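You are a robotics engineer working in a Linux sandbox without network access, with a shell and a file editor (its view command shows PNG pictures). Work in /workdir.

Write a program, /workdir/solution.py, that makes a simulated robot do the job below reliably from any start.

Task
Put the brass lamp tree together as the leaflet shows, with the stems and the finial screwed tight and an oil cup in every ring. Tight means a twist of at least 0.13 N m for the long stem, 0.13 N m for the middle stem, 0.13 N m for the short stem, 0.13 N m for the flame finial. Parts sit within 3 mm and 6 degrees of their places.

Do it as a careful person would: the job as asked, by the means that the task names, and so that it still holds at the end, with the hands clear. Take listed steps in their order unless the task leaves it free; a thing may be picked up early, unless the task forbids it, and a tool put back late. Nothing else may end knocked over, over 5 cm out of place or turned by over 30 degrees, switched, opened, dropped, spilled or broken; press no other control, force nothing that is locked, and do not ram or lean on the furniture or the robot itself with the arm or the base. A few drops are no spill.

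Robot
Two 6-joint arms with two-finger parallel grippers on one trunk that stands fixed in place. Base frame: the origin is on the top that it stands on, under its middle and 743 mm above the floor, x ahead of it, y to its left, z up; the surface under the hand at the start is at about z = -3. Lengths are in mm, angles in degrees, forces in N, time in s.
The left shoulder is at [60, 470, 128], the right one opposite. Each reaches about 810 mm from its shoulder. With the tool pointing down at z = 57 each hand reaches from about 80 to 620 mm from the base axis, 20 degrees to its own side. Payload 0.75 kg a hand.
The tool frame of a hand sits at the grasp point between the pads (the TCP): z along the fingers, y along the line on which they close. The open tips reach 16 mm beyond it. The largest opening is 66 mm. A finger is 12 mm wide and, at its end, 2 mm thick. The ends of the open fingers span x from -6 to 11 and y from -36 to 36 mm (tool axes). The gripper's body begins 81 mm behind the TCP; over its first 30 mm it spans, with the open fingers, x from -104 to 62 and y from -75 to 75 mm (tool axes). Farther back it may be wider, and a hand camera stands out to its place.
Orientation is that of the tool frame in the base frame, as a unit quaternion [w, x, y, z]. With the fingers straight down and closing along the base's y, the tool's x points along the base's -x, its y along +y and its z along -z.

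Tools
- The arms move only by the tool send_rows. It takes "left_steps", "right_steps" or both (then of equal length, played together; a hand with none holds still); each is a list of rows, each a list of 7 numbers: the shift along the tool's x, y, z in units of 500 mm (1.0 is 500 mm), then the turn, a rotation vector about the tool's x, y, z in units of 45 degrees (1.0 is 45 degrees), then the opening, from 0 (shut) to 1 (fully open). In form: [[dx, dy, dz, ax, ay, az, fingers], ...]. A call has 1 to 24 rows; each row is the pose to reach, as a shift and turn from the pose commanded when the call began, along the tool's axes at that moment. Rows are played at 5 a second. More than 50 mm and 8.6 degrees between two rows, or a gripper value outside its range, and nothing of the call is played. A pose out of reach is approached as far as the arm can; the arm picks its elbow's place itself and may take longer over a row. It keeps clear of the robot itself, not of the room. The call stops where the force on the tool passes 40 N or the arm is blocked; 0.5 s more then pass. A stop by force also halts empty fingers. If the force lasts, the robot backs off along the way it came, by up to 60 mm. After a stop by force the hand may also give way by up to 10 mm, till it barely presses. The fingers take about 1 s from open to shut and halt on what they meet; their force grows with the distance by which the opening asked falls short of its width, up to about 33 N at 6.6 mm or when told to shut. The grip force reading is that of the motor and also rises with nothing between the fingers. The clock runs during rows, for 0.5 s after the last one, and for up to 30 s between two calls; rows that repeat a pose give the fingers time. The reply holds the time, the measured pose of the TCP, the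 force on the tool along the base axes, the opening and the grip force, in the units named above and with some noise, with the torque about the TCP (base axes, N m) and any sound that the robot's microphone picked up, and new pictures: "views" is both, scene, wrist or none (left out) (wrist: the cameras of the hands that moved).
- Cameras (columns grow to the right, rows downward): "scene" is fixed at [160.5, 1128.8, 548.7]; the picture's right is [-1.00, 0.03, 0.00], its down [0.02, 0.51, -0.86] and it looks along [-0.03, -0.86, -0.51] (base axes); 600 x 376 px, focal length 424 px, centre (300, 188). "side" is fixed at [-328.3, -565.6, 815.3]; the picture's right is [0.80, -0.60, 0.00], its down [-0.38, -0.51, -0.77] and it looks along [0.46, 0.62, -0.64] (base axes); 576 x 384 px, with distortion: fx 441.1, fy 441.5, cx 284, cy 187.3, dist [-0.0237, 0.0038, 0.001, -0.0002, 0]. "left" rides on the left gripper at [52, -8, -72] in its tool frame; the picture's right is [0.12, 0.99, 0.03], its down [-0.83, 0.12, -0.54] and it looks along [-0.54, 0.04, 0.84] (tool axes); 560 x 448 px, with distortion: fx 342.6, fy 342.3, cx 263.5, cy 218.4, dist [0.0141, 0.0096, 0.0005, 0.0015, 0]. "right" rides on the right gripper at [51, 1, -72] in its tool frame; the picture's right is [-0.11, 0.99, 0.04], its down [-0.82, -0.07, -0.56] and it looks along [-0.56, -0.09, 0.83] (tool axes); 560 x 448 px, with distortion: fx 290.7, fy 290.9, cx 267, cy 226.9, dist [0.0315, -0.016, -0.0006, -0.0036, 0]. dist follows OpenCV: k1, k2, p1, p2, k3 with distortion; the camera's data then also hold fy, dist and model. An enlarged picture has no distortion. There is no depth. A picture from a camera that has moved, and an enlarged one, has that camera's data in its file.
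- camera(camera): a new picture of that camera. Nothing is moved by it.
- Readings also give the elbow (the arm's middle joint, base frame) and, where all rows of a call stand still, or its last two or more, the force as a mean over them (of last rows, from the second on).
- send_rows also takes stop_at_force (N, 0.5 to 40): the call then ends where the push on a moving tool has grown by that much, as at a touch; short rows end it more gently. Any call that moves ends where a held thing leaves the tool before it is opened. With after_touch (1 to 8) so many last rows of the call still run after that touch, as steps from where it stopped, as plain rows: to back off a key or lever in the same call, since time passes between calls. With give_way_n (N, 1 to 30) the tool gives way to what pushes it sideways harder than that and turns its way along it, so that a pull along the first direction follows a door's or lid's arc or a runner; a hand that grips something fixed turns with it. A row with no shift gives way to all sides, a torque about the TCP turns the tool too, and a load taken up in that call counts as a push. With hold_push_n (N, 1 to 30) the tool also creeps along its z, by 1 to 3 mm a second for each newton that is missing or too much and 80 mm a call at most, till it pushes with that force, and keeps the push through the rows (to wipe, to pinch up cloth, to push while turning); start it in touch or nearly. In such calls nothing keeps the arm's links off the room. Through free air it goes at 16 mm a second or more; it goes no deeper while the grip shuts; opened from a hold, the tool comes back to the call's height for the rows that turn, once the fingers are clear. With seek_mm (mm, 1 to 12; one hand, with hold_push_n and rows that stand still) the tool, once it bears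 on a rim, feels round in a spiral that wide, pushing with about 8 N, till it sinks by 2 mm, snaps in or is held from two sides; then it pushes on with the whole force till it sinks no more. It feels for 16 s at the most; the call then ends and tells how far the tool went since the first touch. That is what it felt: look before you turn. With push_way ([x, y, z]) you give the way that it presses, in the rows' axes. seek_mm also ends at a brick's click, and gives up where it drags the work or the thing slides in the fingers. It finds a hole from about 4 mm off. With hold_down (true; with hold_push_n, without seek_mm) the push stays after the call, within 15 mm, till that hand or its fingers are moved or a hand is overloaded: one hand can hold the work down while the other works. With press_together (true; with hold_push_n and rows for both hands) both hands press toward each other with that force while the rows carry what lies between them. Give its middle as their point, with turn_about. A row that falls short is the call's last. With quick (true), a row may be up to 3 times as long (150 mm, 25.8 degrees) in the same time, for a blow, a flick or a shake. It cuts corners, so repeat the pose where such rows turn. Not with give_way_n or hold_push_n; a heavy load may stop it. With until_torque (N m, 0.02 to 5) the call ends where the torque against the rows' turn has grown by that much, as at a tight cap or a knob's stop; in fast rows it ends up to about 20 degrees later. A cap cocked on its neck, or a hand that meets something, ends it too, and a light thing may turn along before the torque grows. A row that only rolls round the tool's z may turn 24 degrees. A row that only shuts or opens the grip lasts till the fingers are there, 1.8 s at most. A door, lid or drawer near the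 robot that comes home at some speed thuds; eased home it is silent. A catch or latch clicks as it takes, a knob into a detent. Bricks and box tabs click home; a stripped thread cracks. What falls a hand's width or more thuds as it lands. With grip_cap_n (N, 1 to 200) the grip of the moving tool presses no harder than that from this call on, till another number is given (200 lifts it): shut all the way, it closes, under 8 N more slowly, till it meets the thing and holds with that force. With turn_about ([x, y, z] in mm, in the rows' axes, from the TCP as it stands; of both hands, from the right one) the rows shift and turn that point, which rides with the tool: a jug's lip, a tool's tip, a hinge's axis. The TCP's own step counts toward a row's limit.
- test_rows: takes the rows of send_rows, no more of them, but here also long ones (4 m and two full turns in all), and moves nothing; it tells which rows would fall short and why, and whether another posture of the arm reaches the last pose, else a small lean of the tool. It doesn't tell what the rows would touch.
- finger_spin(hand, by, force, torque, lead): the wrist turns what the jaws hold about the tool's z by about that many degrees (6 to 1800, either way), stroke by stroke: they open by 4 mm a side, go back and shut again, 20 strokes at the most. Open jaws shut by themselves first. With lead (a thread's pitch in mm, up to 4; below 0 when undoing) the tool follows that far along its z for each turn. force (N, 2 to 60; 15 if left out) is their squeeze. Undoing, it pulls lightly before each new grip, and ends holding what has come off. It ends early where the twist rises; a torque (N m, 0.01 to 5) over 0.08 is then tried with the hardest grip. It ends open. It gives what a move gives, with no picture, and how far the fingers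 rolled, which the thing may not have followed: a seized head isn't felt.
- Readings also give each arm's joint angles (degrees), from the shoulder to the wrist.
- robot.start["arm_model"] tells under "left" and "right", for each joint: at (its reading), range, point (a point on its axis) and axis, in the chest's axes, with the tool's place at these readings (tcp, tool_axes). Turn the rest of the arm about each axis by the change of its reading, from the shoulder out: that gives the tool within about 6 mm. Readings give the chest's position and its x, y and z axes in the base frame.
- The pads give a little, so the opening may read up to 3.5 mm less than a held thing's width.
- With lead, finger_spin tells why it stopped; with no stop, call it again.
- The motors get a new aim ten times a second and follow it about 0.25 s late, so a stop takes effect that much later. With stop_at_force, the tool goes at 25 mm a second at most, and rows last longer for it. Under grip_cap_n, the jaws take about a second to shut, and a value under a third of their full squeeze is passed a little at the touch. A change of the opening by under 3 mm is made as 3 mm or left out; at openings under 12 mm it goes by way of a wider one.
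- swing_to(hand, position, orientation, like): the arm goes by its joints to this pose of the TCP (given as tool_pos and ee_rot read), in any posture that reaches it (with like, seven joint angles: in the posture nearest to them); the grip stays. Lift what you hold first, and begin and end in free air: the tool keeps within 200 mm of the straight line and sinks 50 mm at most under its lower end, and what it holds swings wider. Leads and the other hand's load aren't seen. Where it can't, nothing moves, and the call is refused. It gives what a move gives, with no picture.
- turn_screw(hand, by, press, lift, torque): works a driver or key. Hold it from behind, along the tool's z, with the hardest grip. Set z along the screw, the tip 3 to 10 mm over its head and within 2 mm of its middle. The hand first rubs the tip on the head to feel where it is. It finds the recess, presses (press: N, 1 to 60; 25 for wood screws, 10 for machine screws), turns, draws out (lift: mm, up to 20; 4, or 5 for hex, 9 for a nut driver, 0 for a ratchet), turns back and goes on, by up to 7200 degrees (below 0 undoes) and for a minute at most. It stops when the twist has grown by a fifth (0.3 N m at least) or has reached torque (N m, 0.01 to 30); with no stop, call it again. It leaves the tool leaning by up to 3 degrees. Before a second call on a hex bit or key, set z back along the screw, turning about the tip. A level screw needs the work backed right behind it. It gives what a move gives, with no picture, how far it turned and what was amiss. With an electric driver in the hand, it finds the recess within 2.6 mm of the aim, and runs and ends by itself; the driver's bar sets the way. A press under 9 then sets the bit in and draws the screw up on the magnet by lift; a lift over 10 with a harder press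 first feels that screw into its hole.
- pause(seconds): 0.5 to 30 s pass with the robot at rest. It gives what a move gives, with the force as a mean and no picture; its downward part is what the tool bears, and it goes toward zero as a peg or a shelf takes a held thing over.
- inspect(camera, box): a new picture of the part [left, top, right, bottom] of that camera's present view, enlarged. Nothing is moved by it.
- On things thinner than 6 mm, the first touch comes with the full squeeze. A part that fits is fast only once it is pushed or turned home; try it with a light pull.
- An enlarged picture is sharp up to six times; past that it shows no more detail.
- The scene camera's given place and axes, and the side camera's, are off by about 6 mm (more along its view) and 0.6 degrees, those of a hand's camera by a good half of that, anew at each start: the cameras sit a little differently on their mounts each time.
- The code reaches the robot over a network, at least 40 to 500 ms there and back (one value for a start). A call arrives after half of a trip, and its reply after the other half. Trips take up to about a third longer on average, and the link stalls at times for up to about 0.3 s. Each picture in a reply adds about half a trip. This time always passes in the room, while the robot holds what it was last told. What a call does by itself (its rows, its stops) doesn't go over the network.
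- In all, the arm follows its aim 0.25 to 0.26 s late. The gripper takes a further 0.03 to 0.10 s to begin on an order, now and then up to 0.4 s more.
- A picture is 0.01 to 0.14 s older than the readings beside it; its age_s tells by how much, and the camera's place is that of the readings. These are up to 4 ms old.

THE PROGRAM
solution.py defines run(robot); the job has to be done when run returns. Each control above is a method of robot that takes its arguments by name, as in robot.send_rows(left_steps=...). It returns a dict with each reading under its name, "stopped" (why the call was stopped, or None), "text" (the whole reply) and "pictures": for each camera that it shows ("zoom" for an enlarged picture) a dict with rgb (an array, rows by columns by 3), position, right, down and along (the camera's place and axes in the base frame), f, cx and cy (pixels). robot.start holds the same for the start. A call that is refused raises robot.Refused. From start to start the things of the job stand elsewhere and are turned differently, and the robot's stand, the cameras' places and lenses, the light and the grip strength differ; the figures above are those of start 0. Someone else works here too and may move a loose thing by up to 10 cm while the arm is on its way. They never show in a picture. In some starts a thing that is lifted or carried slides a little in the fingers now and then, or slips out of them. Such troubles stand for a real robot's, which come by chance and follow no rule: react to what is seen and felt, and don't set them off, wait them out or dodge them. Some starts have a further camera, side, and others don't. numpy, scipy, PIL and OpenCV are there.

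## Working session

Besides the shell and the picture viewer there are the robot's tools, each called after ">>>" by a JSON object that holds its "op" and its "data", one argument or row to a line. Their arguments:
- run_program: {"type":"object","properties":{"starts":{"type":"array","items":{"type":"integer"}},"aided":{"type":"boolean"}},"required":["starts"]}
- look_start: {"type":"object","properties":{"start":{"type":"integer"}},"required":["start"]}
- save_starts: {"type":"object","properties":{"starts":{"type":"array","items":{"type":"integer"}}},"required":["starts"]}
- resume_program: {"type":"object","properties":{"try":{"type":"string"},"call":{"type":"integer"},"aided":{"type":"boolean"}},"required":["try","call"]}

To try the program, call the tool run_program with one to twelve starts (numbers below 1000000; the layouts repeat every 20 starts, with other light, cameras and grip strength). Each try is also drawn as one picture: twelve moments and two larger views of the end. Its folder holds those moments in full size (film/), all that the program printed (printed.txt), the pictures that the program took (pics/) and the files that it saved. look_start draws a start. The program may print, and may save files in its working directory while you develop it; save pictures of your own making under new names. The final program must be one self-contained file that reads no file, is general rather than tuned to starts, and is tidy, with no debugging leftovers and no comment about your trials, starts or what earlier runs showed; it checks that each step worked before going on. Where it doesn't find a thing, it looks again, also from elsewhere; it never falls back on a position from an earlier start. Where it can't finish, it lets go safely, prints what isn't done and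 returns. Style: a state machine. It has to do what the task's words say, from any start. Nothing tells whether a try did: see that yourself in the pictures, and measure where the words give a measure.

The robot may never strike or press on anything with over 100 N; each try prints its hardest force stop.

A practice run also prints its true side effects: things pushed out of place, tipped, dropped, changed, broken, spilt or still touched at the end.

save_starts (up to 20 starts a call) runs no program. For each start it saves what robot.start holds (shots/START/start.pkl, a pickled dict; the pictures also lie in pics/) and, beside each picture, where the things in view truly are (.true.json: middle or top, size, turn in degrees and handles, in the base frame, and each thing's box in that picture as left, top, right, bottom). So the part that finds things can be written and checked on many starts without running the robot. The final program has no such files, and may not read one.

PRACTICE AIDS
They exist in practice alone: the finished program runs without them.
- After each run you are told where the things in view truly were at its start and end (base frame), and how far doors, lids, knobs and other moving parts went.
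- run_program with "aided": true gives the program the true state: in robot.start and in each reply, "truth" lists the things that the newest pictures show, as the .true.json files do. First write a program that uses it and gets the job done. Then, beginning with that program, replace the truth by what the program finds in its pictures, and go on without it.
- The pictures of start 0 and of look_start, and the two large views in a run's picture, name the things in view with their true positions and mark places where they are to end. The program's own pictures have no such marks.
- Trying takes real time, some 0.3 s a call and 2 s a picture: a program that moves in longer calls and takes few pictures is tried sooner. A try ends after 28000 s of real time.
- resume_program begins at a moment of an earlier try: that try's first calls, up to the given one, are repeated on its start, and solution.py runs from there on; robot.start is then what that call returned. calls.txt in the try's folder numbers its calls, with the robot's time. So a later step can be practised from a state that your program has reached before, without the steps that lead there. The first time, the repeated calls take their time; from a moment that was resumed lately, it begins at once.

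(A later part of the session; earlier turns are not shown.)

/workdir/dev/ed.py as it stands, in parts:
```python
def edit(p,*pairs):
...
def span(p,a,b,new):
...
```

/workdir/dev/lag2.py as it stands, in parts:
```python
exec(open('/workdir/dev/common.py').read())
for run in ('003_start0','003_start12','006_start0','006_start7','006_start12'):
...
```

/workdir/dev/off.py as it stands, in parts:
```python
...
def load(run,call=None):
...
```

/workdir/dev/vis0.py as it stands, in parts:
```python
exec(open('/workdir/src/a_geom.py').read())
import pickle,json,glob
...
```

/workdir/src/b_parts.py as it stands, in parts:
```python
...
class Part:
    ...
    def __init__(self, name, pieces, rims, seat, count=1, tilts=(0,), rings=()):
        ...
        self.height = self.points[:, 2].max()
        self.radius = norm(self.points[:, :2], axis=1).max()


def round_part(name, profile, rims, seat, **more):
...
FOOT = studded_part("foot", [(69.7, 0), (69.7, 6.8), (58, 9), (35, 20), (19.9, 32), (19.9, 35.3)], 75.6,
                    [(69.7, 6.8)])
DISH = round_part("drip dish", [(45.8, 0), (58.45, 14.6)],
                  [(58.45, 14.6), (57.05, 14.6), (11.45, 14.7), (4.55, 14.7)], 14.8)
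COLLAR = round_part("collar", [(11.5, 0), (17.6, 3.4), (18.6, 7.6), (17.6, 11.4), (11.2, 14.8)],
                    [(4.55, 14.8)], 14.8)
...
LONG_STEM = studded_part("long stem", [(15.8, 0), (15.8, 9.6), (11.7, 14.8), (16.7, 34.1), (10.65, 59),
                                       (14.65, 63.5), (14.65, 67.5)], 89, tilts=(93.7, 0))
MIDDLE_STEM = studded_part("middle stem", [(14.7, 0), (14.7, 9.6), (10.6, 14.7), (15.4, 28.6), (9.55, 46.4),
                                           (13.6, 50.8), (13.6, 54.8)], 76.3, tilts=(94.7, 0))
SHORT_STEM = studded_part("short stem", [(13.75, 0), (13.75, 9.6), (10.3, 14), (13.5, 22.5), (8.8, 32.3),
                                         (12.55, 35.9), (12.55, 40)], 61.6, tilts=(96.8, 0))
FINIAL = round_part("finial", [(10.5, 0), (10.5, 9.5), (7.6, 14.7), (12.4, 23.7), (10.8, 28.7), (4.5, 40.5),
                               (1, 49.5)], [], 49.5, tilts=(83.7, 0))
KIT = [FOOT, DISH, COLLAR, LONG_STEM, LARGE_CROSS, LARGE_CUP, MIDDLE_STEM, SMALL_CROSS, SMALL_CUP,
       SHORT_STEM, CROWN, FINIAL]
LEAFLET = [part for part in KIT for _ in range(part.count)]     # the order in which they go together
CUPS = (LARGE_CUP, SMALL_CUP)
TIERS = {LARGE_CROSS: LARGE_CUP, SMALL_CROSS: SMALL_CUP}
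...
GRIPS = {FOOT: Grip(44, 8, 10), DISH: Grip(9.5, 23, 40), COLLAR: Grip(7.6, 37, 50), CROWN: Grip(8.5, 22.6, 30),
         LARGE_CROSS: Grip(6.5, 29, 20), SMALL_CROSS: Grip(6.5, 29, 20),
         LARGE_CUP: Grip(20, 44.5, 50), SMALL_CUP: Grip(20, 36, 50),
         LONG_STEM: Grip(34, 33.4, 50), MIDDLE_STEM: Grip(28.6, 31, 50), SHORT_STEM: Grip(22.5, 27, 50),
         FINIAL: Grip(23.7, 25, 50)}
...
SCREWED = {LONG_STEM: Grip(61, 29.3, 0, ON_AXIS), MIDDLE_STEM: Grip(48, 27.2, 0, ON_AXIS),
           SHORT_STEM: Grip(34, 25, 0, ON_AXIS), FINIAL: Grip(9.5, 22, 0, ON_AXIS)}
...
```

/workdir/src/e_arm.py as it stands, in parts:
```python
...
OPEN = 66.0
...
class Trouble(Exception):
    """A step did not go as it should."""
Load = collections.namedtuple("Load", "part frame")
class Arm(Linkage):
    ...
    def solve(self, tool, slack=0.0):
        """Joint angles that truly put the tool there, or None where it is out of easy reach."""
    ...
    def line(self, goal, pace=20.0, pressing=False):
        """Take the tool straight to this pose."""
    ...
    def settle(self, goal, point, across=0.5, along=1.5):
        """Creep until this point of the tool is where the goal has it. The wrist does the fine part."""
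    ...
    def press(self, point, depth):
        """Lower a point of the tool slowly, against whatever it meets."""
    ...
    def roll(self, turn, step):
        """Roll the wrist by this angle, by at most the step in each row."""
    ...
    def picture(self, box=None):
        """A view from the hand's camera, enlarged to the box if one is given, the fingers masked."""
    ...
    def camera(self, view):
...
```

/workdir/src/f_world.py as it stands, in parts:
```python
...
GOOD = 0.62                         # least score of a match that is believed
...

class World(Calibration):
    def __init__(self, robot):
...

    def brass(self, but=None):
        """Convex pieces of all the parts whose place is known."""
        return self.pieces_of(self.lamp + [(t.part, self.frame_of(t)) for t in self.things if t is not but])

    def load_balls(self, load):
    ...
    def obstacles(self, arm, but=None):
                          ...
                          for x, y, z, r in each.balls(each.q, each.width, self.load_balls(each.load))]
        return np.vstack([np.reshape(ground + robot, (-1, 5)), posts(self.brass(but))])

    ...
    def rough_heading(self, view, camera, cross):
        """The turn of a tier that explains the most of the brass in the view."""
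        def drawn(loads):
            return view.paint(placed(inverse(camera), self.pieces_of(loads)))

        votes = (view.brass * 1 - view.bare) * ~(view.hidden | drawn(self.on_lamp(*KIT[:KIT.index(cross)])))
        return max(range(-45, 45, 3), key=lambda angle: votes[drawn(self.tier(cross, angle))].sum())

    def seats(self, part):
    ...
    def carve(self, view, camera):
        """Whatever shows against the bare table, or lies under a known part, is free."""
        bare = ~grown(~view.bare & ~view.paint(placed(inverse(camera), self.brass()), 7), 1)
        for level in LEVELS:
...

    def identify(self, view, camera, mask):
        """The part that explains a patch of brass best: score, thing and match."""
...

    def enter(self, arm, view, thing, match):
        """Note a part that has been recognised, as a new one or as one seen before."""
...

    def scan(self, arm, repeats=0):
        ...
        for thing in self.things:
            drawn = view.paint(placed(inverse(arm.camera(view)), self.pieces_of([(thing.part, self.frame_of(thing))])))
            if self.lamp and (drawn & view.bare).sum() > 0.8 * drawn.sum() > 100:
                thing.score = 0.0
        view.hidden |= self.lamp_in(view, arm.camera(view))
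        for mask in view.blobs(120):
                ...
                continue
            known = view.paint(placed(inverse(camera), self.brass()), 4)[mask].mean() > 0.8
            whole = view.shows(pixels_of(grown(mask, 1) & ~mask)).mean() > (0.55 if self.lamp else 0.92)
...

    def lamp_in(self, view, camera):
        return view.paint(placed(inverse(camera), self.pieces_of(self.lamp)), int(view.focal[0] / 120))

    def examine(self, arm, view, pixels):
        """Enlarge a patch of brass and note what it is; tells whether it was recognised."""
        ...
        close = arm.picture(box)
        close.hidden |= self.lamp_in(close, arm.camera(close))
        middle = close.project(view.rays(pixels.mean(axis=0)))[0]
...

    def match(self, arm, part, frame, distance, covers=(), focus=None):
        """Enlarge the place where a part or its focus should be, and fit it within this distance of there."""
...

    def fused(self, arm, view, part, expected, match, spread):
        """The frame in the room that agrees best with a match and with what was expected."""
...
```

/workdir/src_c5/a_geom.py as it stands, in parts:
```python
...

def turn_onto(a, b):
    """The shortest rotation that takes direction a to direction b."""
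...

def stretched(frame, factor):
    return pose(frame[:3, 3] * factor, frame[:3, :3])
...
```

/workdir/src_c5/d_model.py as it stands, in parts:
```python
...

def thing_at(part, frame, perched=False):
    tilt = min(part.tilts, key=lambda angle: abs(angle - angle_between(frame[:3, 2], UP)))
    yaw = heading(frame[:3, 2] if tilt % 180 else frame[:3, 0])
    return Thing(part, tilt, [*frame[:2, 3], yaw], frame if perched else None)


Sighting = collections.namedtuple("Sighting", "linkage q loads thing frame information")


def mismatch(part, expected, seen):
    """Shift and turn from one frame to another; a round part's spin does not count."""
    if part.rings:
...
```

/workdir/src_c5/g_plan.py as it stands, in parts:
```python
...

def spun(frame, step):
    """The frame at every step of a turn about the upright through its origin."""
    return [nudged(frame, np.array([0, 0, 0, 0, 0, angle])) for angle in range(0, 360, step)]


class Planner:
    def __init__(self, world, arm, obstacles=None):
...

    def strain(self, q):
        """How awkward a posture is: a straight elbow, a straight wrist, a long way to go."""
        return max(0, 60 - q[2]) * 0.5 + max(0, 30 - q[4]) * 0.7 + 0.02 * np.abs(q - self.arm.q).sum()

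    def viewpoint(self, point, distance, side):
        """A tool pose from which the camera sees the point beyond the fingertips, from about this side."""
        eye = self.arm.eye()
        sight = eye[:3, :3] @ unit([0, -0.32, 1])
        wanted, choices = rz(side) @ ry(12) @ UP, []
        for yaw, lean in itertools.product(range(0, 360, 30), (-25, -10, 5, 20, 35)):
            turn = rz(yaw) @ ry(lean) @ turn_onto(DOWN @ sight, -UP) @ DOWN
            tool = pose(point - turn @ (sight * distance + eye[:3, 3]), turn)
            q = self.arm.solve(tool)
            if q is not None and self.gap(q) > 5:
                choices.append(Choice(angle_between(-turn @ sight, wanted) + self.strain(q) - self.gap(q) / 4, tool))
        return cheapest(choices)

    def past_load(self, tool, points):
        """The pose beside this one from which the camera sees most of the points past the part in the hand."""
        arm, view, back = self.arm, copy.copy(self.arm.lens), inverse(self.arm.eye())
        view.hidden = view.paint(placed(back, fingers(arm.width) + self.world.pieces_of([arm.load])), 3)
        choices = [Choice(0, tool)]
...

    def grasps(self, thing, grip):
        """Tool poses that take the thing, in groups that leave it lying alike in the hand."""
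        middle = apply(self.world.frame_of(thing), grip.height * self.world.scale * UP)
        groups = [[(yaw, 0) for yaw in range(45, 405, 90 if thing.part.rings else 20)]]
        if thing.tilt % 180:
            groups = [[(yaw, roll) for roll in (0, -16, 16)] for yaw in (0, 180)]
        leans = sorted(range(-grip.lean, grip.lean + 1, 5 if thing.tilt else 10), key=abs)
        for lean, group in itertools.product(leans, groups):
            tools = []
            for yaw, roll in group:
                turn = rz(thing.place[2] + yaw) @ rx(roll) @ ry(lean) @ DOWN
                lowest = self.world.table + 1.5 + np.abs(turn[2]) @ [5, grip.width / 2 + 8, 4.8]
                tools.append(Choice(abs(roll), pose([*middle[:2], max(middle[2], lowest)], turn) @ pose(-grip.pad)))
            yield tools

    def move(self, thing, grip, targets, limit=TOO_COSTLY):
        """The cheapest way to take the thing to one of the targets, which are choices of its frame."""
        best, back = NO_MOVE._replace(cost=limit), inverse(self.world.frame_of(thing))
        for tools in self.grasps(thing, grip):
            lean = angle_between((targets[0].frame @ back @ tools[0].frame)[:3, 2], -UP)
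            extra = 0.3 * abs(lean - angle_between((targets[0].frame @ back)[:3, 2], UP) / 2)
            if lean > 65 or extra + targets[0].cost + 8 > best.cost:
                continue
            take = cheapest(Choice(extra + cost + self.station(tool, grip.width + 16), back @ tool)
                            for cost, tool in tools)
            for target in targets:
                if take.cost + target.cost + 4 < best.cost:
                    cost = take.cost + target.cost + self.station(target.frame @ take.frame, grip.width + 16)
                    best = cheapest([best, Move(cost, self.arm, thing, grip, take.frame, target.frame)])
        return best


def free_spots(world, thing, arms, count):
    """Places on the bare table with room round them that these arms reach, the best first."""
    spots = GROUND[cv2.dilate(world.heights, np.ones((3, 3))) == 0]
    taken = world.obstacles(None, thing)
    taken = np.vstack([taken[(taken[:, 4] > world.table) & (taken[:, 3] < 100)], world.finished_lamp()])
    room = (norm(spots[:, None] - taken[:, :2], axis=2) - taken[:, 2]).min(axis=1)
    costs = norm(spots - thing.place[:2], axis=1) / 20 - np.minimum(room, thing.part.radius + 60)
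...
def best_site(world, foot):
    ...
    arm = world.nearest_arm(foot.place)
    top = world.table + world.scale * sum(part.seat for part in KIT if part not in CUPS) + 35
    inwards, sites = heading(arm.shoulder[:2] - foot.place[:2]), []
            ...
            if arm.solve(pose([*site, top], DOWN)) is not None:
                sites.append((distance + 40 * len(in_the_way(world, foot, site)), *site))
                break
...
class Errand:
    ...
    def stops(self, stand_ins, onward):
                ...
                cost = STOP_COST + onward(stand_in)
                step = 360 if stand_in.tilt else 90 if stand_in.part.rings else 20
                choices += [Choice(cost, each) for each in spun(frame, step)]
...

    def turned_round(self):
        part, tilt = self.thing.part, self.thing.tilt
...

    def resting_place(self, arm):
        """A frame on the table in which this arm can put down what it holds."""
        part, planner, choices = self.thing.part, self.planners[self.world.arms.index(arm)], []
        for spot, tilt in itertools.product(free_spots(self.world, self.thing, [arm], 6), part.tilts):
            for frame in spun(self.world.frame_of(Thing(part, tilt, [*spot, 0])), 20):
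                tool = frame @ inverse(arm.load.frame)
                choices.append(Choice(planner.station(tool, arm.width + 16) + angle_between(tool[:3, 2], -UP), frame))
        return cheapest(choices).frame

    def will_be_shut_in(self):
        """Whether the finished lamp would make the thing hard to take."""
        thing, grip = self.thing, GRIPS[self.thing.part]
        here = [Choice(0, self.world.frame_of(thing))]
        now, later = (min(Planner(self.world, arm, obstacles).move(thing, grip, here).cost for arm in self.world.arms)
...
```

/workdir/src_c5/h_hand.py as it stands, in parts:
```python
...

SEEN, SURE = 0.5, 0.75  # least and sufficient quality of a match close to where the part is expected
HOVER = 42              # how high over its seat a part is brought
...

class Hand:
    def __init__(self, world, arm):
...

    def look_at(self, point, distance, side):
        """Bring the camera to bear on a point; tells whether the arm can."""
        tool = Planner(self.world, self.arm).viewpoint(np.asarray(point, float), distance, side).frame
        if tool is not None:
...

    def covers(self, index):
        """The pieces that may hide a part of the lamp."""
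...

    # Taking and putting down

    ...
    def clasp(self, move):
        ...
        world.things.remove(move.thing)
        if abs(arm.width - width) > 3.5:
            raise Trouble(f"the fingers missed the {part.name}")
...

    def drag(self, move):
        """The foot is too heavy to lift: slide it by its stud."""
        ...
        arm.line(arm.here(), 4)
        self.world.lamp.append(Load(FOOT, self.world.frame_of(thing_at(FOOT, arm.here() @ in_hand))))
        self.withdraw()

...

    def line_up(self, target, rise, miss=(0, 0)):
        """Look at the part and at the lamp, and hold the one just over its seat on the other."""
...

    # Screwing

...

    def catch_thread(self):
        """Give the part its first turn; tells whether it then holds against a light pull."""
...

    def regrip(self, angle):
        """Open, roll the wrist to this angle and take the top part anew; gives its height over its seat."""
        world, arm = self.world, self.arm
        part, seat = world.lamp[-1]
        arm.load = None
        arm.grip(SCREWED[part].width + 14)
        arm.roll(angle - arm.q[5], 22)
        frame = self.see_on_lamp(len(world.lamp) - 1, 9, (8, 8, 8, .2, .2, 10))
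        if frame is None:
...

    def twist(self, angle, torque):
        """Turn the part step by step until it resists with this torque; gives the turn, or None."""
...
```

```bash
cd /workdir && cat > /tmp/p2.py <<'E'
import sys; sys.path.insert(0,'/workdir/dev')
from ed import *
span('src/f_world.py',"    def identify(self","    def enter(self",'''    def guesses(self, view, camera, mask, part, tilt):
        """How a part that rests like this might make a patch of brass: likeness, thing, frame and resting frame."""
        pixels = pixels_of(mask, 3)
        middle = apply(self.frame_of(Thing(part, tilt, [0, 0, 0])), part.middle)
        ground = on_level(view, camera, pixels, middle[2])
        spot, order = ground.mean(axis=0), 4 if part.rings else 2
        axis = np.angle((((ground - spot) @ [1, 1j, 0]) ** order).sum(), deg=True) / order
        for yaw in axis + np.arange(0, 360, 360 if tilt % 180 == 0 else 30 if part in CUPS else 180):
            thing = Thing(part, tilt, [*(spot - rz(yaw) @ middle)[:2], yaw])
            frame = self.to_camera(camera, self.frame_of(thing))
            drawn = pixels_of(view.paint(placed(frame, part.pieces)) & ~view.hidden, 3)
            if 0.6 < len(drawn) / len(pixels) < 1.7:
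                seen, meant = (unit(view.rays(each.mean(axis=0))[0]) for each in (pixels, drawn))
                distance = norm(spot - camera[:3, 3]) / self.scale
                moved = shifted(frame, distance * (seen * np.sqrt(len(drawn) / len(pixels)) - meant))
                yield likeness(view, mask, part, moved, frame), thing, moved, frame

    def identify(self, view, camera, mask):
        """The part that explains a patch of brass best: score, thing and match."""
        guesses = [guess for part in dict.fromkeys(self.to_go()) for tilt in part.tilts
                   for guess in best_of(self.guesses(view, camera, mask, part, tilt), 2)]
        results = [(0.0, None, None)]
        for _, thing, moved, frame in best_of(guesses, 9):
            match = fit(view, thing.part, moved, (30, 18, 12, 8, 3), (20, 20, 20, 5, 5, 5))
            results.append((match.quality * likeness(view, mask, thing.part, match.frame, frame), thing, match))
        return best_of(results, 1)[0]

''')
edit('src/f_world.py',("class World(Calibration):",'''def best_of(scored, count):
    return sorted(scored, key=lambda entry: -entry[0])[:count]


class World(Calibration):'''))
edit('src/b_parts.py',("        self.radius = norm(self.points[:, :2], axis=1).max()\n","        self.radius = norm(self.points[:, :2], axis=1).max()\n        self.middle = UP * (14 if count > 1 else seat / 2)\n"),
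("LEAFLET = [part for part in KIT for _ in range(part.count)]     # the order in which they go together\n",""),
("KIT = [FOOT,","# The parts in the order in which the leaflet puts them together.\nKIT = [FOOT,"))
span('src/d_model.py',"def thing_at(","Sighting =",'''def thing_at(part, frame, perched=False):
    """The thing that lies in this frame; on the table it settles into the nearest way of resting."""
    tilt = min(part.tilts, key=lambda angle: abs(angle - slant(frame)))
    if perched and not part.rings:
        tilt = slant(frame) if len(part.tilts) > 1 and 15 < slant(frame) < 165 else tilt
        frame = pose(frame[:3, 3], rz(heading(frame[:3, 2])) @ ry(slant(frame)))
    yaw = heading(frame[:3, 2] if tilt % 180 else frame[:3, 0])
    return Thing(part, tilt, [*frame[:2, 3], yaw], frame.copy() if perched else None)


''')
edit('src/a_geom.py',("def turn_onto(a, b):",'''def slant(frame):
    """How far a frame's z is from straight up."""
    return angle_between(frame[:3, 2], UP)


def turn_onto(a, b):'''),
("def stretched(frame, factor):",'''def spun(frame, step):
    """The frame at every step of a turn about its z."""
    return [frame @ pose(rotation=rz(angle)) for angle in range(0, 360, step)]


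def stretched(frame, factor):'''))
span('src/g_plan.py',"def spun(frame, step):","class Planner:",'''def landing(target, grasp):
    """A part that is to lie on its side is rolled so that the tool comes from above."""
    return target @ pose(rotation=rz(-heading(grasp[:3, 2]))) if 15 < slant(target) < 165 else target


''')
span('src/g_plan.py',"    def strain(self","    def past_load(",'''    def strain(self, q):
        """How awkward a posture is: near the end of a joint's range, a long way off, or trouble before."""
        ends = np.maximum([60 - q[2], 30 - q[4], q[4] - 118, abs(q[5]) - 160], 0) @ [0.5, 0.7, 0.7, 0.7]
        troubles = sum(np.abs(q - shunned).max() < 12 for shunned in self.arm.shunned)
        return ends + 0.02 * np.abs(q - self.arm.q).sum() + 15 * troubles

    def viewpoint(self, point, distance, side, steepness):
        """A tool pose from which the camera sees the point beyond the fingertips, from about this side."""
        eye = self.arm.eye()
        sight = eye[:3, :3] @ unit([0, -0.32, 1])
        wanted, choices = rz(side) @ ry(90 - steepness) @ UP, []
        for yaw, lean in itertools.product(range(0, 360, 30), range(-40, 51, 15)):
            turn = rz(yaw) @ ry(lean) @ turn_onto(DOWN @ sight, -UP) @ DOWN
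            tool = pose(point - turn @ (sight * distance + eye[:3, 3]), turn)
            q = self.arm.solve(tool)
            gap = 0 if q is None else self.gap(q)
            if gap > 15:
                choices.append(Choice(angle_between(-turn @ sight, wanted) + self.strain(q) - gap / 2, tool))
        return cheapest(choices)

''')
span('src/g_plan.py',"    def grasps(self","def free_spots(",'''    def grasps(self, thing, grip):
        """Tool poses that take the thing, in groups that leave it lying alike in the hand."""
        frame = self.world.frame_of(thing)
        middle = apply(frame, grip.height * self.world.scale * UP)
        groups = [(thing.tilt, range(45, 405, 90 if thing.part.rings else 20))]
        if thing.tilt % 180:
            groups = [(-thing.tilt, (0, -16, 16)), (thing.tilt, (180, 164, 196))]
        leans = sorted(range(-grip.lean, grip.lean + 1, 5 if thing.tilt else 10), key=abs)
        for lean, (tilt, spins) in itertools.product(leans, groups):
            tools = []
            for spin in spins:
                turn = frame[:3, :3] @ rz(spin) @ ry(tilt + lean) @ DOWN
                lowest = self.world.table + 1.5 + np.abs(turn[2]) @ [5, grip.width / 2 + 8, 4.8]
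                tool = pose([*middle[:2], max(middle[2], lowest)], turn) @ pose(-grip.pad)
                tools.append(Choice(60 * abs(turn[2, 1]), tool))
            yield tools

    def move(self, thing, grip, targets, limit=TOO_COSTLY):
        """The cheapest way to take the thing to one of the targets, which are choices of its frame."""
        best, back = NO_MOVE._replace(cost=limit), inverse(self.world.frame_of(thing))
        tipping = abs(slant(back) - slant(targets[0].frame))
        for tools in self.grasps(thing, grip):
            grasp = back @ tools[0].frame
            lean = 180 - min(slant(tools[0].frame), slant(landing(targets[0].frame, grasp) @ grasp))
            extra = 0.3 * abs(lean - tipping / 2)
            if lean > 65 or extra + targets[0].cost + 8 > best.cost:
                continue
            take = cheapest(Choice(extra + cost + self.station(tool, grip.width + 16), back @ tool)
                            for cost, tool in tools)
            for target in targets:
                if take.cost + target.cost + 4 < best.cost:
                    frame = landing(target.frame, take.frame)
                    cost = take.cost + target.cost + self.station(frame @ take.frame, grip.width + 16)
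                    best = cheapest([best, Move(cost, self.arm, thing, grip, take.frame, frame)])
        return best


''')
edit('src/g_plan.py',("(taken[:, 3] < 100)], world.finished_lamp()])","(taken[:, 3] < 100)], world.future_lamp()])"))
span('src/g_plan.py',"    def turned_round(self","    def resting_place(",'''    def turned_round(self, tilt):
        return [Thing(self.thing.part, tilt, [*spot, heading(self.nearest.shoulder[:2] - spot) + yaw])
                for spot in free_spots(self.world, self.thing, [self.nearest], 4) for yaw in (-50, 0, 50)]

    def towards(self, seats):
        """The first move on the way to one of these places on the lamp."""
        thing, grip = self.thing, SCREWED.get(self.thing.part)
        targets = [Choice(0, seat) for seat in seats]
        if thing.tilt > 120:    # a cup that is laid on its side tips towards its foot
            sides = self.stops(self.turned_round(95), lambda it: 0)
            away = self.stops(self.turned_round(180), lambda it: self.move(it, sides).cost)
            return cheapest([self.move(thing, sides), self.move(thing, away)])
        best = NO_MOVE if grip and thing.tilt else self.move(thing, targets, grip)._replace(final=True)
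        if best.cost > STOP_COST + 20:
            stands = self.stops(self.uprights(), lambda it: self.move(it, targets, grip).cost)
            best = cheapest([best, self.move(thing, stands)])
            if stands and best.cost > stands[0].cost + STOP_COST + 20:
                tilt = thing_at(thing.part, self.world.frame_of(thing)).tilt
                lies = self.stops(self.turned_round(tilt), lambda it: self.move(it, stands).cost)
                best = cheapest([best, self.move(thing, lies)])
        return best

    def cost_later(self, thing):
        """What it will cost to shift the thing when the lamp has grown and its turn has come."""
        world = self.world
        obstacles, here = np.vstack([self.obstacles, world.future_lamp(thing.part)]), Choice(0, world.frame_of(thing))
        return min(Planner(world, arm, obstacles).move(thing, GRIPS[thing.part], [here]).cost for arm in world.arms)

    def aside(self):
        """A move that gets the thing out of the lamp's way."""
        stands = self.stops(self.uprights(), self.cost_later)
        lies = self.stops(self.turned_round(self.thing.tilt), lambda it: STOP_COST + self.cost_later(it))
        return cheapest([self.move(self.thing, stands), self.move(self.thing, lies)])

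''')
span('src/g_plan.py',"    def resting_place(",None,'''    def resting_place(self, arm):
        """A frame on the table in which this arm can put down what it holds."""
        part, grasp = self.thing.part, inverse(arm.load.frame)
        planner, choices = self.planners[self.world.arms.index(arm)], []
        for spot, tilt, yaw in itertools.product(free_spots(self.world, self.thing, [arm], 6), part.tilts,
                                                 range(0, 360, 20)):
            frame = landing(self.world.frame_of(Thing(part, tilt, [*spot, yaw])), grasp)
            cost = planner.station(frame @ grasp, arm.width + 16) - slant(frame @ grasp)
            choices.append(Choice(cost, frame))
        return cheapest(choices).frame


''')
E
python3 /tmp/p2.py; grep -n "def nudged" -A4 src/a_geom.py
```

```text
96:def nudged(frame, change):
97-    """The frame shifted by change[:3] and turned about its own origin by change[3:]."""
98-    return pose(frame[:3, 3] + change[:3], rot(change[3:]) @ frame[:3, :3])
99-
100-
```

```bash
cd /workdir && for r in runs/028*; do awk '/STATE inspect/{f=1; printf "\n"} /HEADINGS/{f=0} f&&/match/{printf "%s%s ", substr($5,1,1), substr($7,2)} f&&/move/{printf "| "}' $r/dev.txt; done | cut -c1-150; echo; for r in runs/028*; do awk '/STATE check/{f=1} f&&/match/{f=0; s=$0; sub(/.*match (left|right) /,"",s); sub(/ at .*/,"",s); print s}' $r/dev.txt; done | awk '{q=$NF; $NF=""; a[$0]=a[$0]" "substr(q,2)} END{for(k in a) print k":"a[k]}'
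```

```text
| l.82 l.97 l.72 l.96 
| l.98 l.73 l.95 l.87 
| l.94 l.95 l.95 l.87 
| l.98 l.98 l.00 l.90 
| | l.99 l.88 l.97 l.81 s.93 s.96 s.95 s.84 
| l.96 l.97 l.97 l.85 s.97 s.93 s.97 s.89 
| l.79 l.96 l.95 l.95 
| | l.92 l.95 l.95 l.93 s.93 s.91 s.95 s.94 
| l.95 l.96 l.95 l.97 s.94 s.95 s.94 s.93 
| l.75 l.95 l.96 l.94 s.95 s.97 s.88 s.96 
| l.79 l.97 l.97 l.87 s.93 s.96 s.81 s.92 
| l.90 l.92 l.72 l.98 
| l.90 l.97 l.76 l.96 
| l.91 l.98 l.81 l.95 s.86 s.97 s.97 s.95 
| l.94 l.98 l.83 l.95 s.90 s.95 s.96 s.93 

middle stem : .85 .86 .86 .85 .83 .84 .93
large cup : .93 .93 .92 .65 .83 .93 .91 .97 .90 .92 .96 .89 .94 .95 .90 .94 .97 .91 .85 .91 .91 .90 .91 .98 .87 .78 .87 .84 .89 .95 .93 .91 .89 .84
crown dish : .85 .80 .78
large cross : .86 .86 .85 .89 .87 .88 .80 .92
small cross : .79 .83 .14 .86 .90 .75 .93
foot : .98 .00 .97 .98 .99
small cup : .93 .39 .94 .95 .95 .92 .95 .92 .75 .93 .90 .92 .95 .94 .95 .93 .94
drip dish : .86 .87 .77 .91 .89 .90 .87 .90
short stem : .88 .84 .90
long stem : .91 .92 .87 .91 .88 .91 .91 .92
collar : .77 .70 .78 .91 .88 .68 .85 .83
finial : .72
```

```bash
cd /workdir && cat > /tmp/p3.py <<'E'
import sys; sys.path.insert(0,'/workdir/dev')
from ed import *
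edit('src/g_plan.py',
("step = 360 if stand_in.tilt else 90","step = 360 if stand_in.tilt % 180 else 90"),
("arm.width + 16) - slant(frame @ grasp)\n","arm.width + 16) - slant(frame @ grasp) + 0.3 * tilt\n"),
("""                sites.append((distance + 40""","""                site = site + min(distance, 10) * direction(inwards + turn)[:2]
                sites.append((distance + 40"""),
("sum(part.seat for part in KIT if part not in CUPS) + 35","sum(part.seat for part in KIT if part not in CUPS) + 25"))
edit('src/f_world.py',
('''    def brass(self, but=None):
        """Convex pieces of all the parts whose place is known."""
        return self.pieces_of(self.lamp + [(t.part, self.frame_of(t)) for t in self.things if t is not but])
''','''    def known(self, but=None):
        """All the parts whose place is known."""
        return self.lamp + [Load(thing.part, self.frame_of(thing)) for thing in self.things if thing is not but]

    def drawn(self, view, camera, loads, margin=0):
        """Mask of the pixels that these parts cover."""
        return view.paint(placed(inverse(camera), self.pieces_of(loads)), int(margin))
'''),
("posts(self.brass(but))","posts(self.pieces_of(self.known(but)))"),
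('''        def drawn(loads):
            return view.paint(placed(inverse(camera), self.pieces_of(loads)))

        votes = (view.brass * 1 - view.bare) * ~(view.hidden | drawn(self.on_lamp(*KIT[:KIT.index(cross)])))
        return max(range(-45, 45, 3), key=lambda angle: votes[drawn(self.tier(cross, angle))].sum())
''','''        below = self.drawn(view, camera, self.on_lamp(*KIT[:KIT.index(cross)]))
        votes = (view.brass * 1 - view.bare) * ~(view.hidden | below)
        return max(range(-45, 45, 3), key=lambda angle: votes[self.drawn(view, camera, self.tier(cross, angle))].sum())
'''),
("~view.paint(placed(inverse(camera), self.brass()), 7)","~self.drawn(view, camera, self.known(), 7)"),
("view.paint(placed(inverse(arm.camera(view)), self.pieces_of([(thing.part, self.frame_of(thing))])))","self.drawn(view, arm.camera(view), [(thing.part, self.frame_of(thing))])"),
("view.hidden |= self.lamp_in(view, arm.camera(view))","view.hidden |= self.drawn(view, arm.camera(view), self.lamp, 2)"),
("view.paint(placed(inverse(camera), self.brass()), 4)[mask]","self.drawn(view, camera, self.known(), 4)[mask]"),
('''    def lamp_in(self, view, camera):
        return view.paint(placed(inverse(camera), self.pieces_of(self.lamp)), int(view.focal[0] / 120))

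''',""),
("self.lamp_in(close, arm.camera(close))","self.drawn(close, arm.camera(close), self.lamp, close.focal[0] / 120)"))
span('src/f_world.py',"    def match(self","    def fused(self",'''    def close_up(self, arm, points, distance, covers):
        """An enlarged view of these points and of this distance round them, the covering parts masked."""
        points = apply(inverse(arm.here() @ arm.eye()), points)
        pixels, size = arm.lens.project(points), arm.lens.size
        margin = 3 + distance * arm.lens.focal[0] / max(points[:, 2].max(), 50)
        view = arm.picture([*(pixels.min(axis=0) - margin).clip(0, size - 24),
                            *(pixels.max(axis=0) + margin).clip(24, size)])
        view.hidden |= self.drawn(view, arm.camera(view), covers, view.focal[0] / 150)
        return view

    def match(self, arm, part, frame, distance, covers=(), focus=None):
        """Enlarge the place where a part or its focus should be, and fit it within this distance of there."""
        points = apply(frame, self.scale * (part.points if focus is None else focus))
        view = self.close_up(arm, points, distance, covers)
        return view, fit(view, part, slide(view, part, self.to_camera(arm.camera(view), frame), distance))

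    def hunt(self, arm, part, point):
        """Where brass lies on brass, try every way that a part may lie near a point, by its edges alone."""
        covers = [load for load in self.known() if load.part not in (FOOT, DISH)]
        view = self.close_up(arm, [point], 35 + norm(part.points - part.middle, axis=1).max(), covers)
        camera, results = arm.camera(view), []
        for tilt, yaw in itertools.product(part.tilts, range(0, 90 if part.rings else 360, 15)):
            if tilt % 180 or part.rings or yaw == 0:
                frame = pose(point, rz(yaw) @ ry(tilt)) @ pose(-self.scale * part.middle)
                match = fit(view, part, slide(view, part, self.to_camera(camera, frame), 35),
                            (30, 18, 12, 8, 3), (10, 10, 20, 10, 10, 10))
                whole = view.paint(placed(match.frame, part.pieces))
                shown = (whole & ~view.hidden & ~view.bare).sum() / (whole.sum() + 1)
                results.append((match.quality * np.sqrt(shown), match.frame))
        score, frame = best_of(results, 1)[0]
        if score > GOOD:
            self.things.append(thing_at(part, camera @ stretched(frame, self.scale), perched=True))
            self.things[-1].score = score / 2

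''')

span('src/h_hand.py',"SEEN, SURE","class Hand:",'''SEEN = 0.5      # least quality of a match close to where the part is expected
HOVER = 42      # how high over its seat a part is brought
# Where to try a hole, in mm from where it was seen, along the tool's axes.
TRIES = [(0, 0), (0, 0), (2, 0), (-2, 0), (0, 2), (0, -2), (0, 0)]
# N m beyond the wrist's friction. The middle stem gets the most, so that it stays put under the parts above.
TORQUES = {LONG_STEM: 0.25, MIDDLE_STEM: 0.33, SHORT_STEM: 0.23, FINIAL: 0.23}


''')
edit('src/h_hand.py',
("def look_at(self, point, distance, side):","def look_at(self, point, distance, side, steepness=78):"),
("distance, side).frame","distance, side, steepness).frame"))
span('src/h_hand.py',"    def covers(self","    # Taking and putting down",'''    def covers(self, load):
        """The parts that may hide this part of the lamp."""
        held = [Load(arm.load.part, arm.here() @ arm.load.frame) for arm in self.world.arms if arm.load]
        return held + [other for other in self.world.lamp if other.frame[2, 3] > load.frame[2, 3] + 1]

    def see_on_lamp(self, load, distance, spread=(50, 50, 1, .2, .2, 10)):
        """The frame of a part of the lamp as it shows now, or None."""
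        view, match = self.world.match(self.arm, *load, distance, self.covers(load))
        return self.world.fused(self.arm, view, *load, match, spread) if match.quality > SEEN else None

    def locate(self, carrier):
        """Correct the lamp's place by the part that is to carry the next one."""
        world, arm = self.world, self.arm
        rise = 0.3 if carrier.part is COLLAR else 3     # the collar's round outline tells little of its height
        frame = self.see_on_lamp(carrier, 8, (15, 15, rise, .2, .2, 10))
        if frame is None:
            raise Trouble("the lamp is not where it was")
        if arm.load and arm.load.part not in CUPS:
            frame = self.by_its_hole(carrier.part, frame, self.covers(carrier))
        world.shift_lamp((frame - carrier.frame)[:3, 3])
        if carrier.part.rings:
            world.turn_tier(carrier.part, heading(frame[:3, 0]) - heading(carrier.frame[:3, 0]))

    def find_lamp(self):
        """Correct the lamp's place and the turn of its crosses from a view of the whole."""
        world, view = self.world, self.arm.picture()
        for load, distance in ((world.top(), 12), (world.lamp[0], 110)):
            frame = self.see_on_lamp(load, distance)
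            if frame is not None:
                world.shift_lamp((frame - load.frame)[:3, 3] * [1, 1, 0])
                break
        for cross in world.on_lamp(*TIERS):
            world.turn_tier(cross.part, world.rough_heading(view, self.arm.camera(view), cross.part))

    def see_cups(self, cross):
        """Turn a cross exactly as its cups show it; tells for each cup whether it shows in its ring."""
        cups = self.world.on_lamp(TIERS[cross])
        frames = [self.see_on_lamp(cup, 8) for cup in cups]
        places = [[cup.frame[:2, 3], frame[:2, 3]] for cup, frame in zip(cups, frames) if frame is not None]
        if len(places) > 1:
            before, seen = ((places - np.mean(places, axis=0)) @ [1, 1j]).T
            self.world.turn_tier(cross, np.angle(seen @ before.conj(), deg=True))
        return [frame is not None for frame in frames]

    def check_load(self):
        """See how the part lies in the fingers, where it may slide at any time."""
        world, arm, part = self.world, self.arm, self.arm.load.part
        frame = arm.here() @ arm.load.frame
        view, match = world.match(arm, part, frame, 7)
        if match.quality < SEEN:
            raise Trouble(f"the {part.name} has slipped")
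        frame = self.by_its_hole(part, world.fused(arm, view, part, frame, match, [5] * 6))
        arm.load = Load(part, inverse(arm.tool(view.q)) @ frame)

''')
edit('src/h_hand.py',
("        if abs(arm.width - width) > 3.5:","        if not -6 < arm.width - width < 3:"),
("        self.world.lamp.append(Load(FOOT, self.world.frame_of(thing_at(FOOT, arm.here() @ in_hand))))\n","        self.world.things.append(thing_at(FOOT, arm.here() @ in_hand))\n"),
("    def drag(self, move):",'''    def get_free(self):
        """Put down or let go of whatever the hand still holds."""
        world, arm = self.world, self.arm
        if arm.load:
            arm.grip(0)
        if arm.load and arm.width > 4:
            if norm(arm.here()[:2, 3] - world.site) < 120 or arm.here()[2, 3] < 60:
                arm.line(shifted(arm.here(), 45 * UP), 8)
            self.set_down(Errand(world, thing_at(arm.load.part, arm.here() @ arm.load.frame)).resting_place(arm))
        elif arm.opening < OPEN:
            self.withdraw()

    def drag(self, move):'''))
span('src/h_hand.py',"    def line_up(self","    # Screwing",'''    def line_up(self, target, rise, miss):
        """Look at the part and at the lamp, and hold the one just over its seat on the other."""
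        world, arm, part = self.world, self.arm, self.arm.load.part
        if part is DISH:
            self.travel(self.holding(target, rise + 18))
            self.check_load()
        else:
            self.travel(Planner(world, arm).past_load(self.holding(target, HOVER), apply(target, circle(18))))
            self.check_load()
            self.locate(world.carrier(part))
            target = min(world.seats(part), key=lambda seat: norm((seat - target) * [20, 20, 20, 1]))
            arm.line(self.holding(target, HOVER - 5))
        over = self.holding(target, rise) @ pose([*miss, 0])
        if part in SCREWED and slant(over) < 176:
            raise Trouble(f"the {part.name} sits askew in the fingers")
        arm.line(over, 8)
        arm.settle(over, arm.load.frame[:3, 3])
        return target

    def sink(self, target, depth):
        """Lower a part that slips into its place; tells whether it gets there."""
        arm = self.arm
        arm.press(arm.load.frame[:3, 3], self.height_over(target) - depth + 11)
        if self.height_over(target) > depth - 4.5:
            return False
        if depth > 11:
            arm.line(self.holding(target, -3), 5, pressing=True)
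        return self.height_over(target) < 6

    def put_on(self, target):
        """Set the part over its stud or into its ring, feeling for the hole if it does not go in at once."""
        arm, part = self.arm, self.arm.load.part
        depth, fit_in = self.world.depth(part), self.catch_thread if part in SCREWED else self.sink
        for miss in TRIES:
            target = self.line_up(target, depth + 4, miss)
            if fit_in(target, depth):
                self.world.lamp.append(Load(part, target.copy()))
                return
            arm.line(shifted(arm.here(), (depth + 16 - self.height_over(target)) * UP), 8)
        raise Trouble(f"the {part.name} does not go into its place")

''')
span('src/h_hand.py',"    def catch_thread(self","    def regrip(self",'''    def catch_thread(self, target, depth):
        """Press the part on and give it its first turn; tells whether it then holds against a light pull."""
        arm = self.arm
        arm.press(arm.load.frame[:3, 3], self.height_over(target) - depth + 8)
        arm.roll(self.sweep() - arm.q[5], 14)
        low = arm.here()
        arm.line(shifted(low, 9 * UP), 3, pressing=True)
        caught = (arm.here() - low)[2, 3] < 2.5
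        arm.line(low, 3, pressing=True)
        return caught

''')
edit('src/h_hand.py',
("        part, seat = world.lamp[-1]\n","        part, seat = world.top()\n"),
("self.see_on_lamp(len(world.lamp) - 1, 9,","self.see_on_lamp(world.top(), 9,"),
("        arm.grip(SCREWED[part].width + 14)\n","        arm.grip(max(SCREWED[part].width, 25) + 14)\n"))
span('src/h_hand.py',"    def twist(self",None,'''    def twist(self):
        """One stroke, step by step; gives the turn at which the top part resists enough, or None."""
        arm, part = self.arm, self.world.top().part
        turned, felt, strain = 0, TORQUES[part], 0.0
        while turned < 2 * self.sweep() - 8:
            step = 3 if felt > 0.05 else 8
            arm.roll(step, step)
            if arm.width < 12:
                raise Trouble(f"the fingers slipped off the {part.name}")
            turned, felt = turned + step, arm.twist - np.median(self.idle_twists)
            strain = max(0.0, strain + felt - 0.14)     # it builds up, too, where the whole lamp turns along
            if felt > TORQUES[part] or strain > 0.4:
                return turned
            if felt < 0.07:
                self.idle_twists.append(arm.twist)
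        return None

    def run_down(self, quick_strokes):
        """Turn the top part down its thread until it bears on its seat."""
        for stroke in range(14):
            if self.regrip(-self.sweep()) > 3.5 and stroke < quick_strokes:
                self.arm.roll(2 * self.sweep(), 14)
            elif self.twist():
                return
        raise Trouble(f"the {self.world.top().part.name} does not run down")

    def tighten(self):
        """The parts below settle under the first twists, so repeat them until the top part stays put."""
        part, firm = self.world.top().part, 0
        for _ in range(12):
            self.regrip(-self.sweep())
            turned = self.twist()
            firm = firm + 1 if turned and turned <= 15 else 0
            if firm > (part is LONG_STEM):
                return
        raise Trouble(f"the {part.name} does not get tight")


''')
E
python3 /tmp/p3.py; grep -h "REGRIP\|CAUGHT\|PRESS.*\(stem\|finial\)\|TWIST" runs/028_start107/dev.txt | awk '/PRESS/{printf "\n%s %s: ",$4,$5} /REGRIP/{printf "h%s ",$5} /TWIST/{for(i=1;i<=NF;i++) if($i=="fwd") printf "[%s] ",$(i+1)}' | cut -c1-200
```

```text
long stem: h3.82 h2.93 [41] h1.48 [41] h0.51 [24] h-0.10 [1] h0.05 [1] h0.27 [1] 
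middle stem: h3.64 h2.57 [40] h1.39 [40] h0.31 [10] h0.27 [2] h0.27 [3] h0.03 [4] h0.04 [1] h0.28 [3] h0.28 [4] h0.21 [1] h0.26 [1] h0.21 [3] 
short stem: h3.43 [40] h2.70 [41] h1.43 [40] h0.60 [15] h0.40 [1] h-0.55 [1] h-0.35 [1] 
finial rise: h9.23 h8.15 h7.29 [34] h6.16 [35] h5.33 [34] h4.10 [34] h3.32 [34] h2.49 [34] h1.57 [35] h0.68 [3] h0.21 [1] h0.17 [1] h0.12 [3] h0.29 [1] h0.50 [1] h-0.09 [1] 
```

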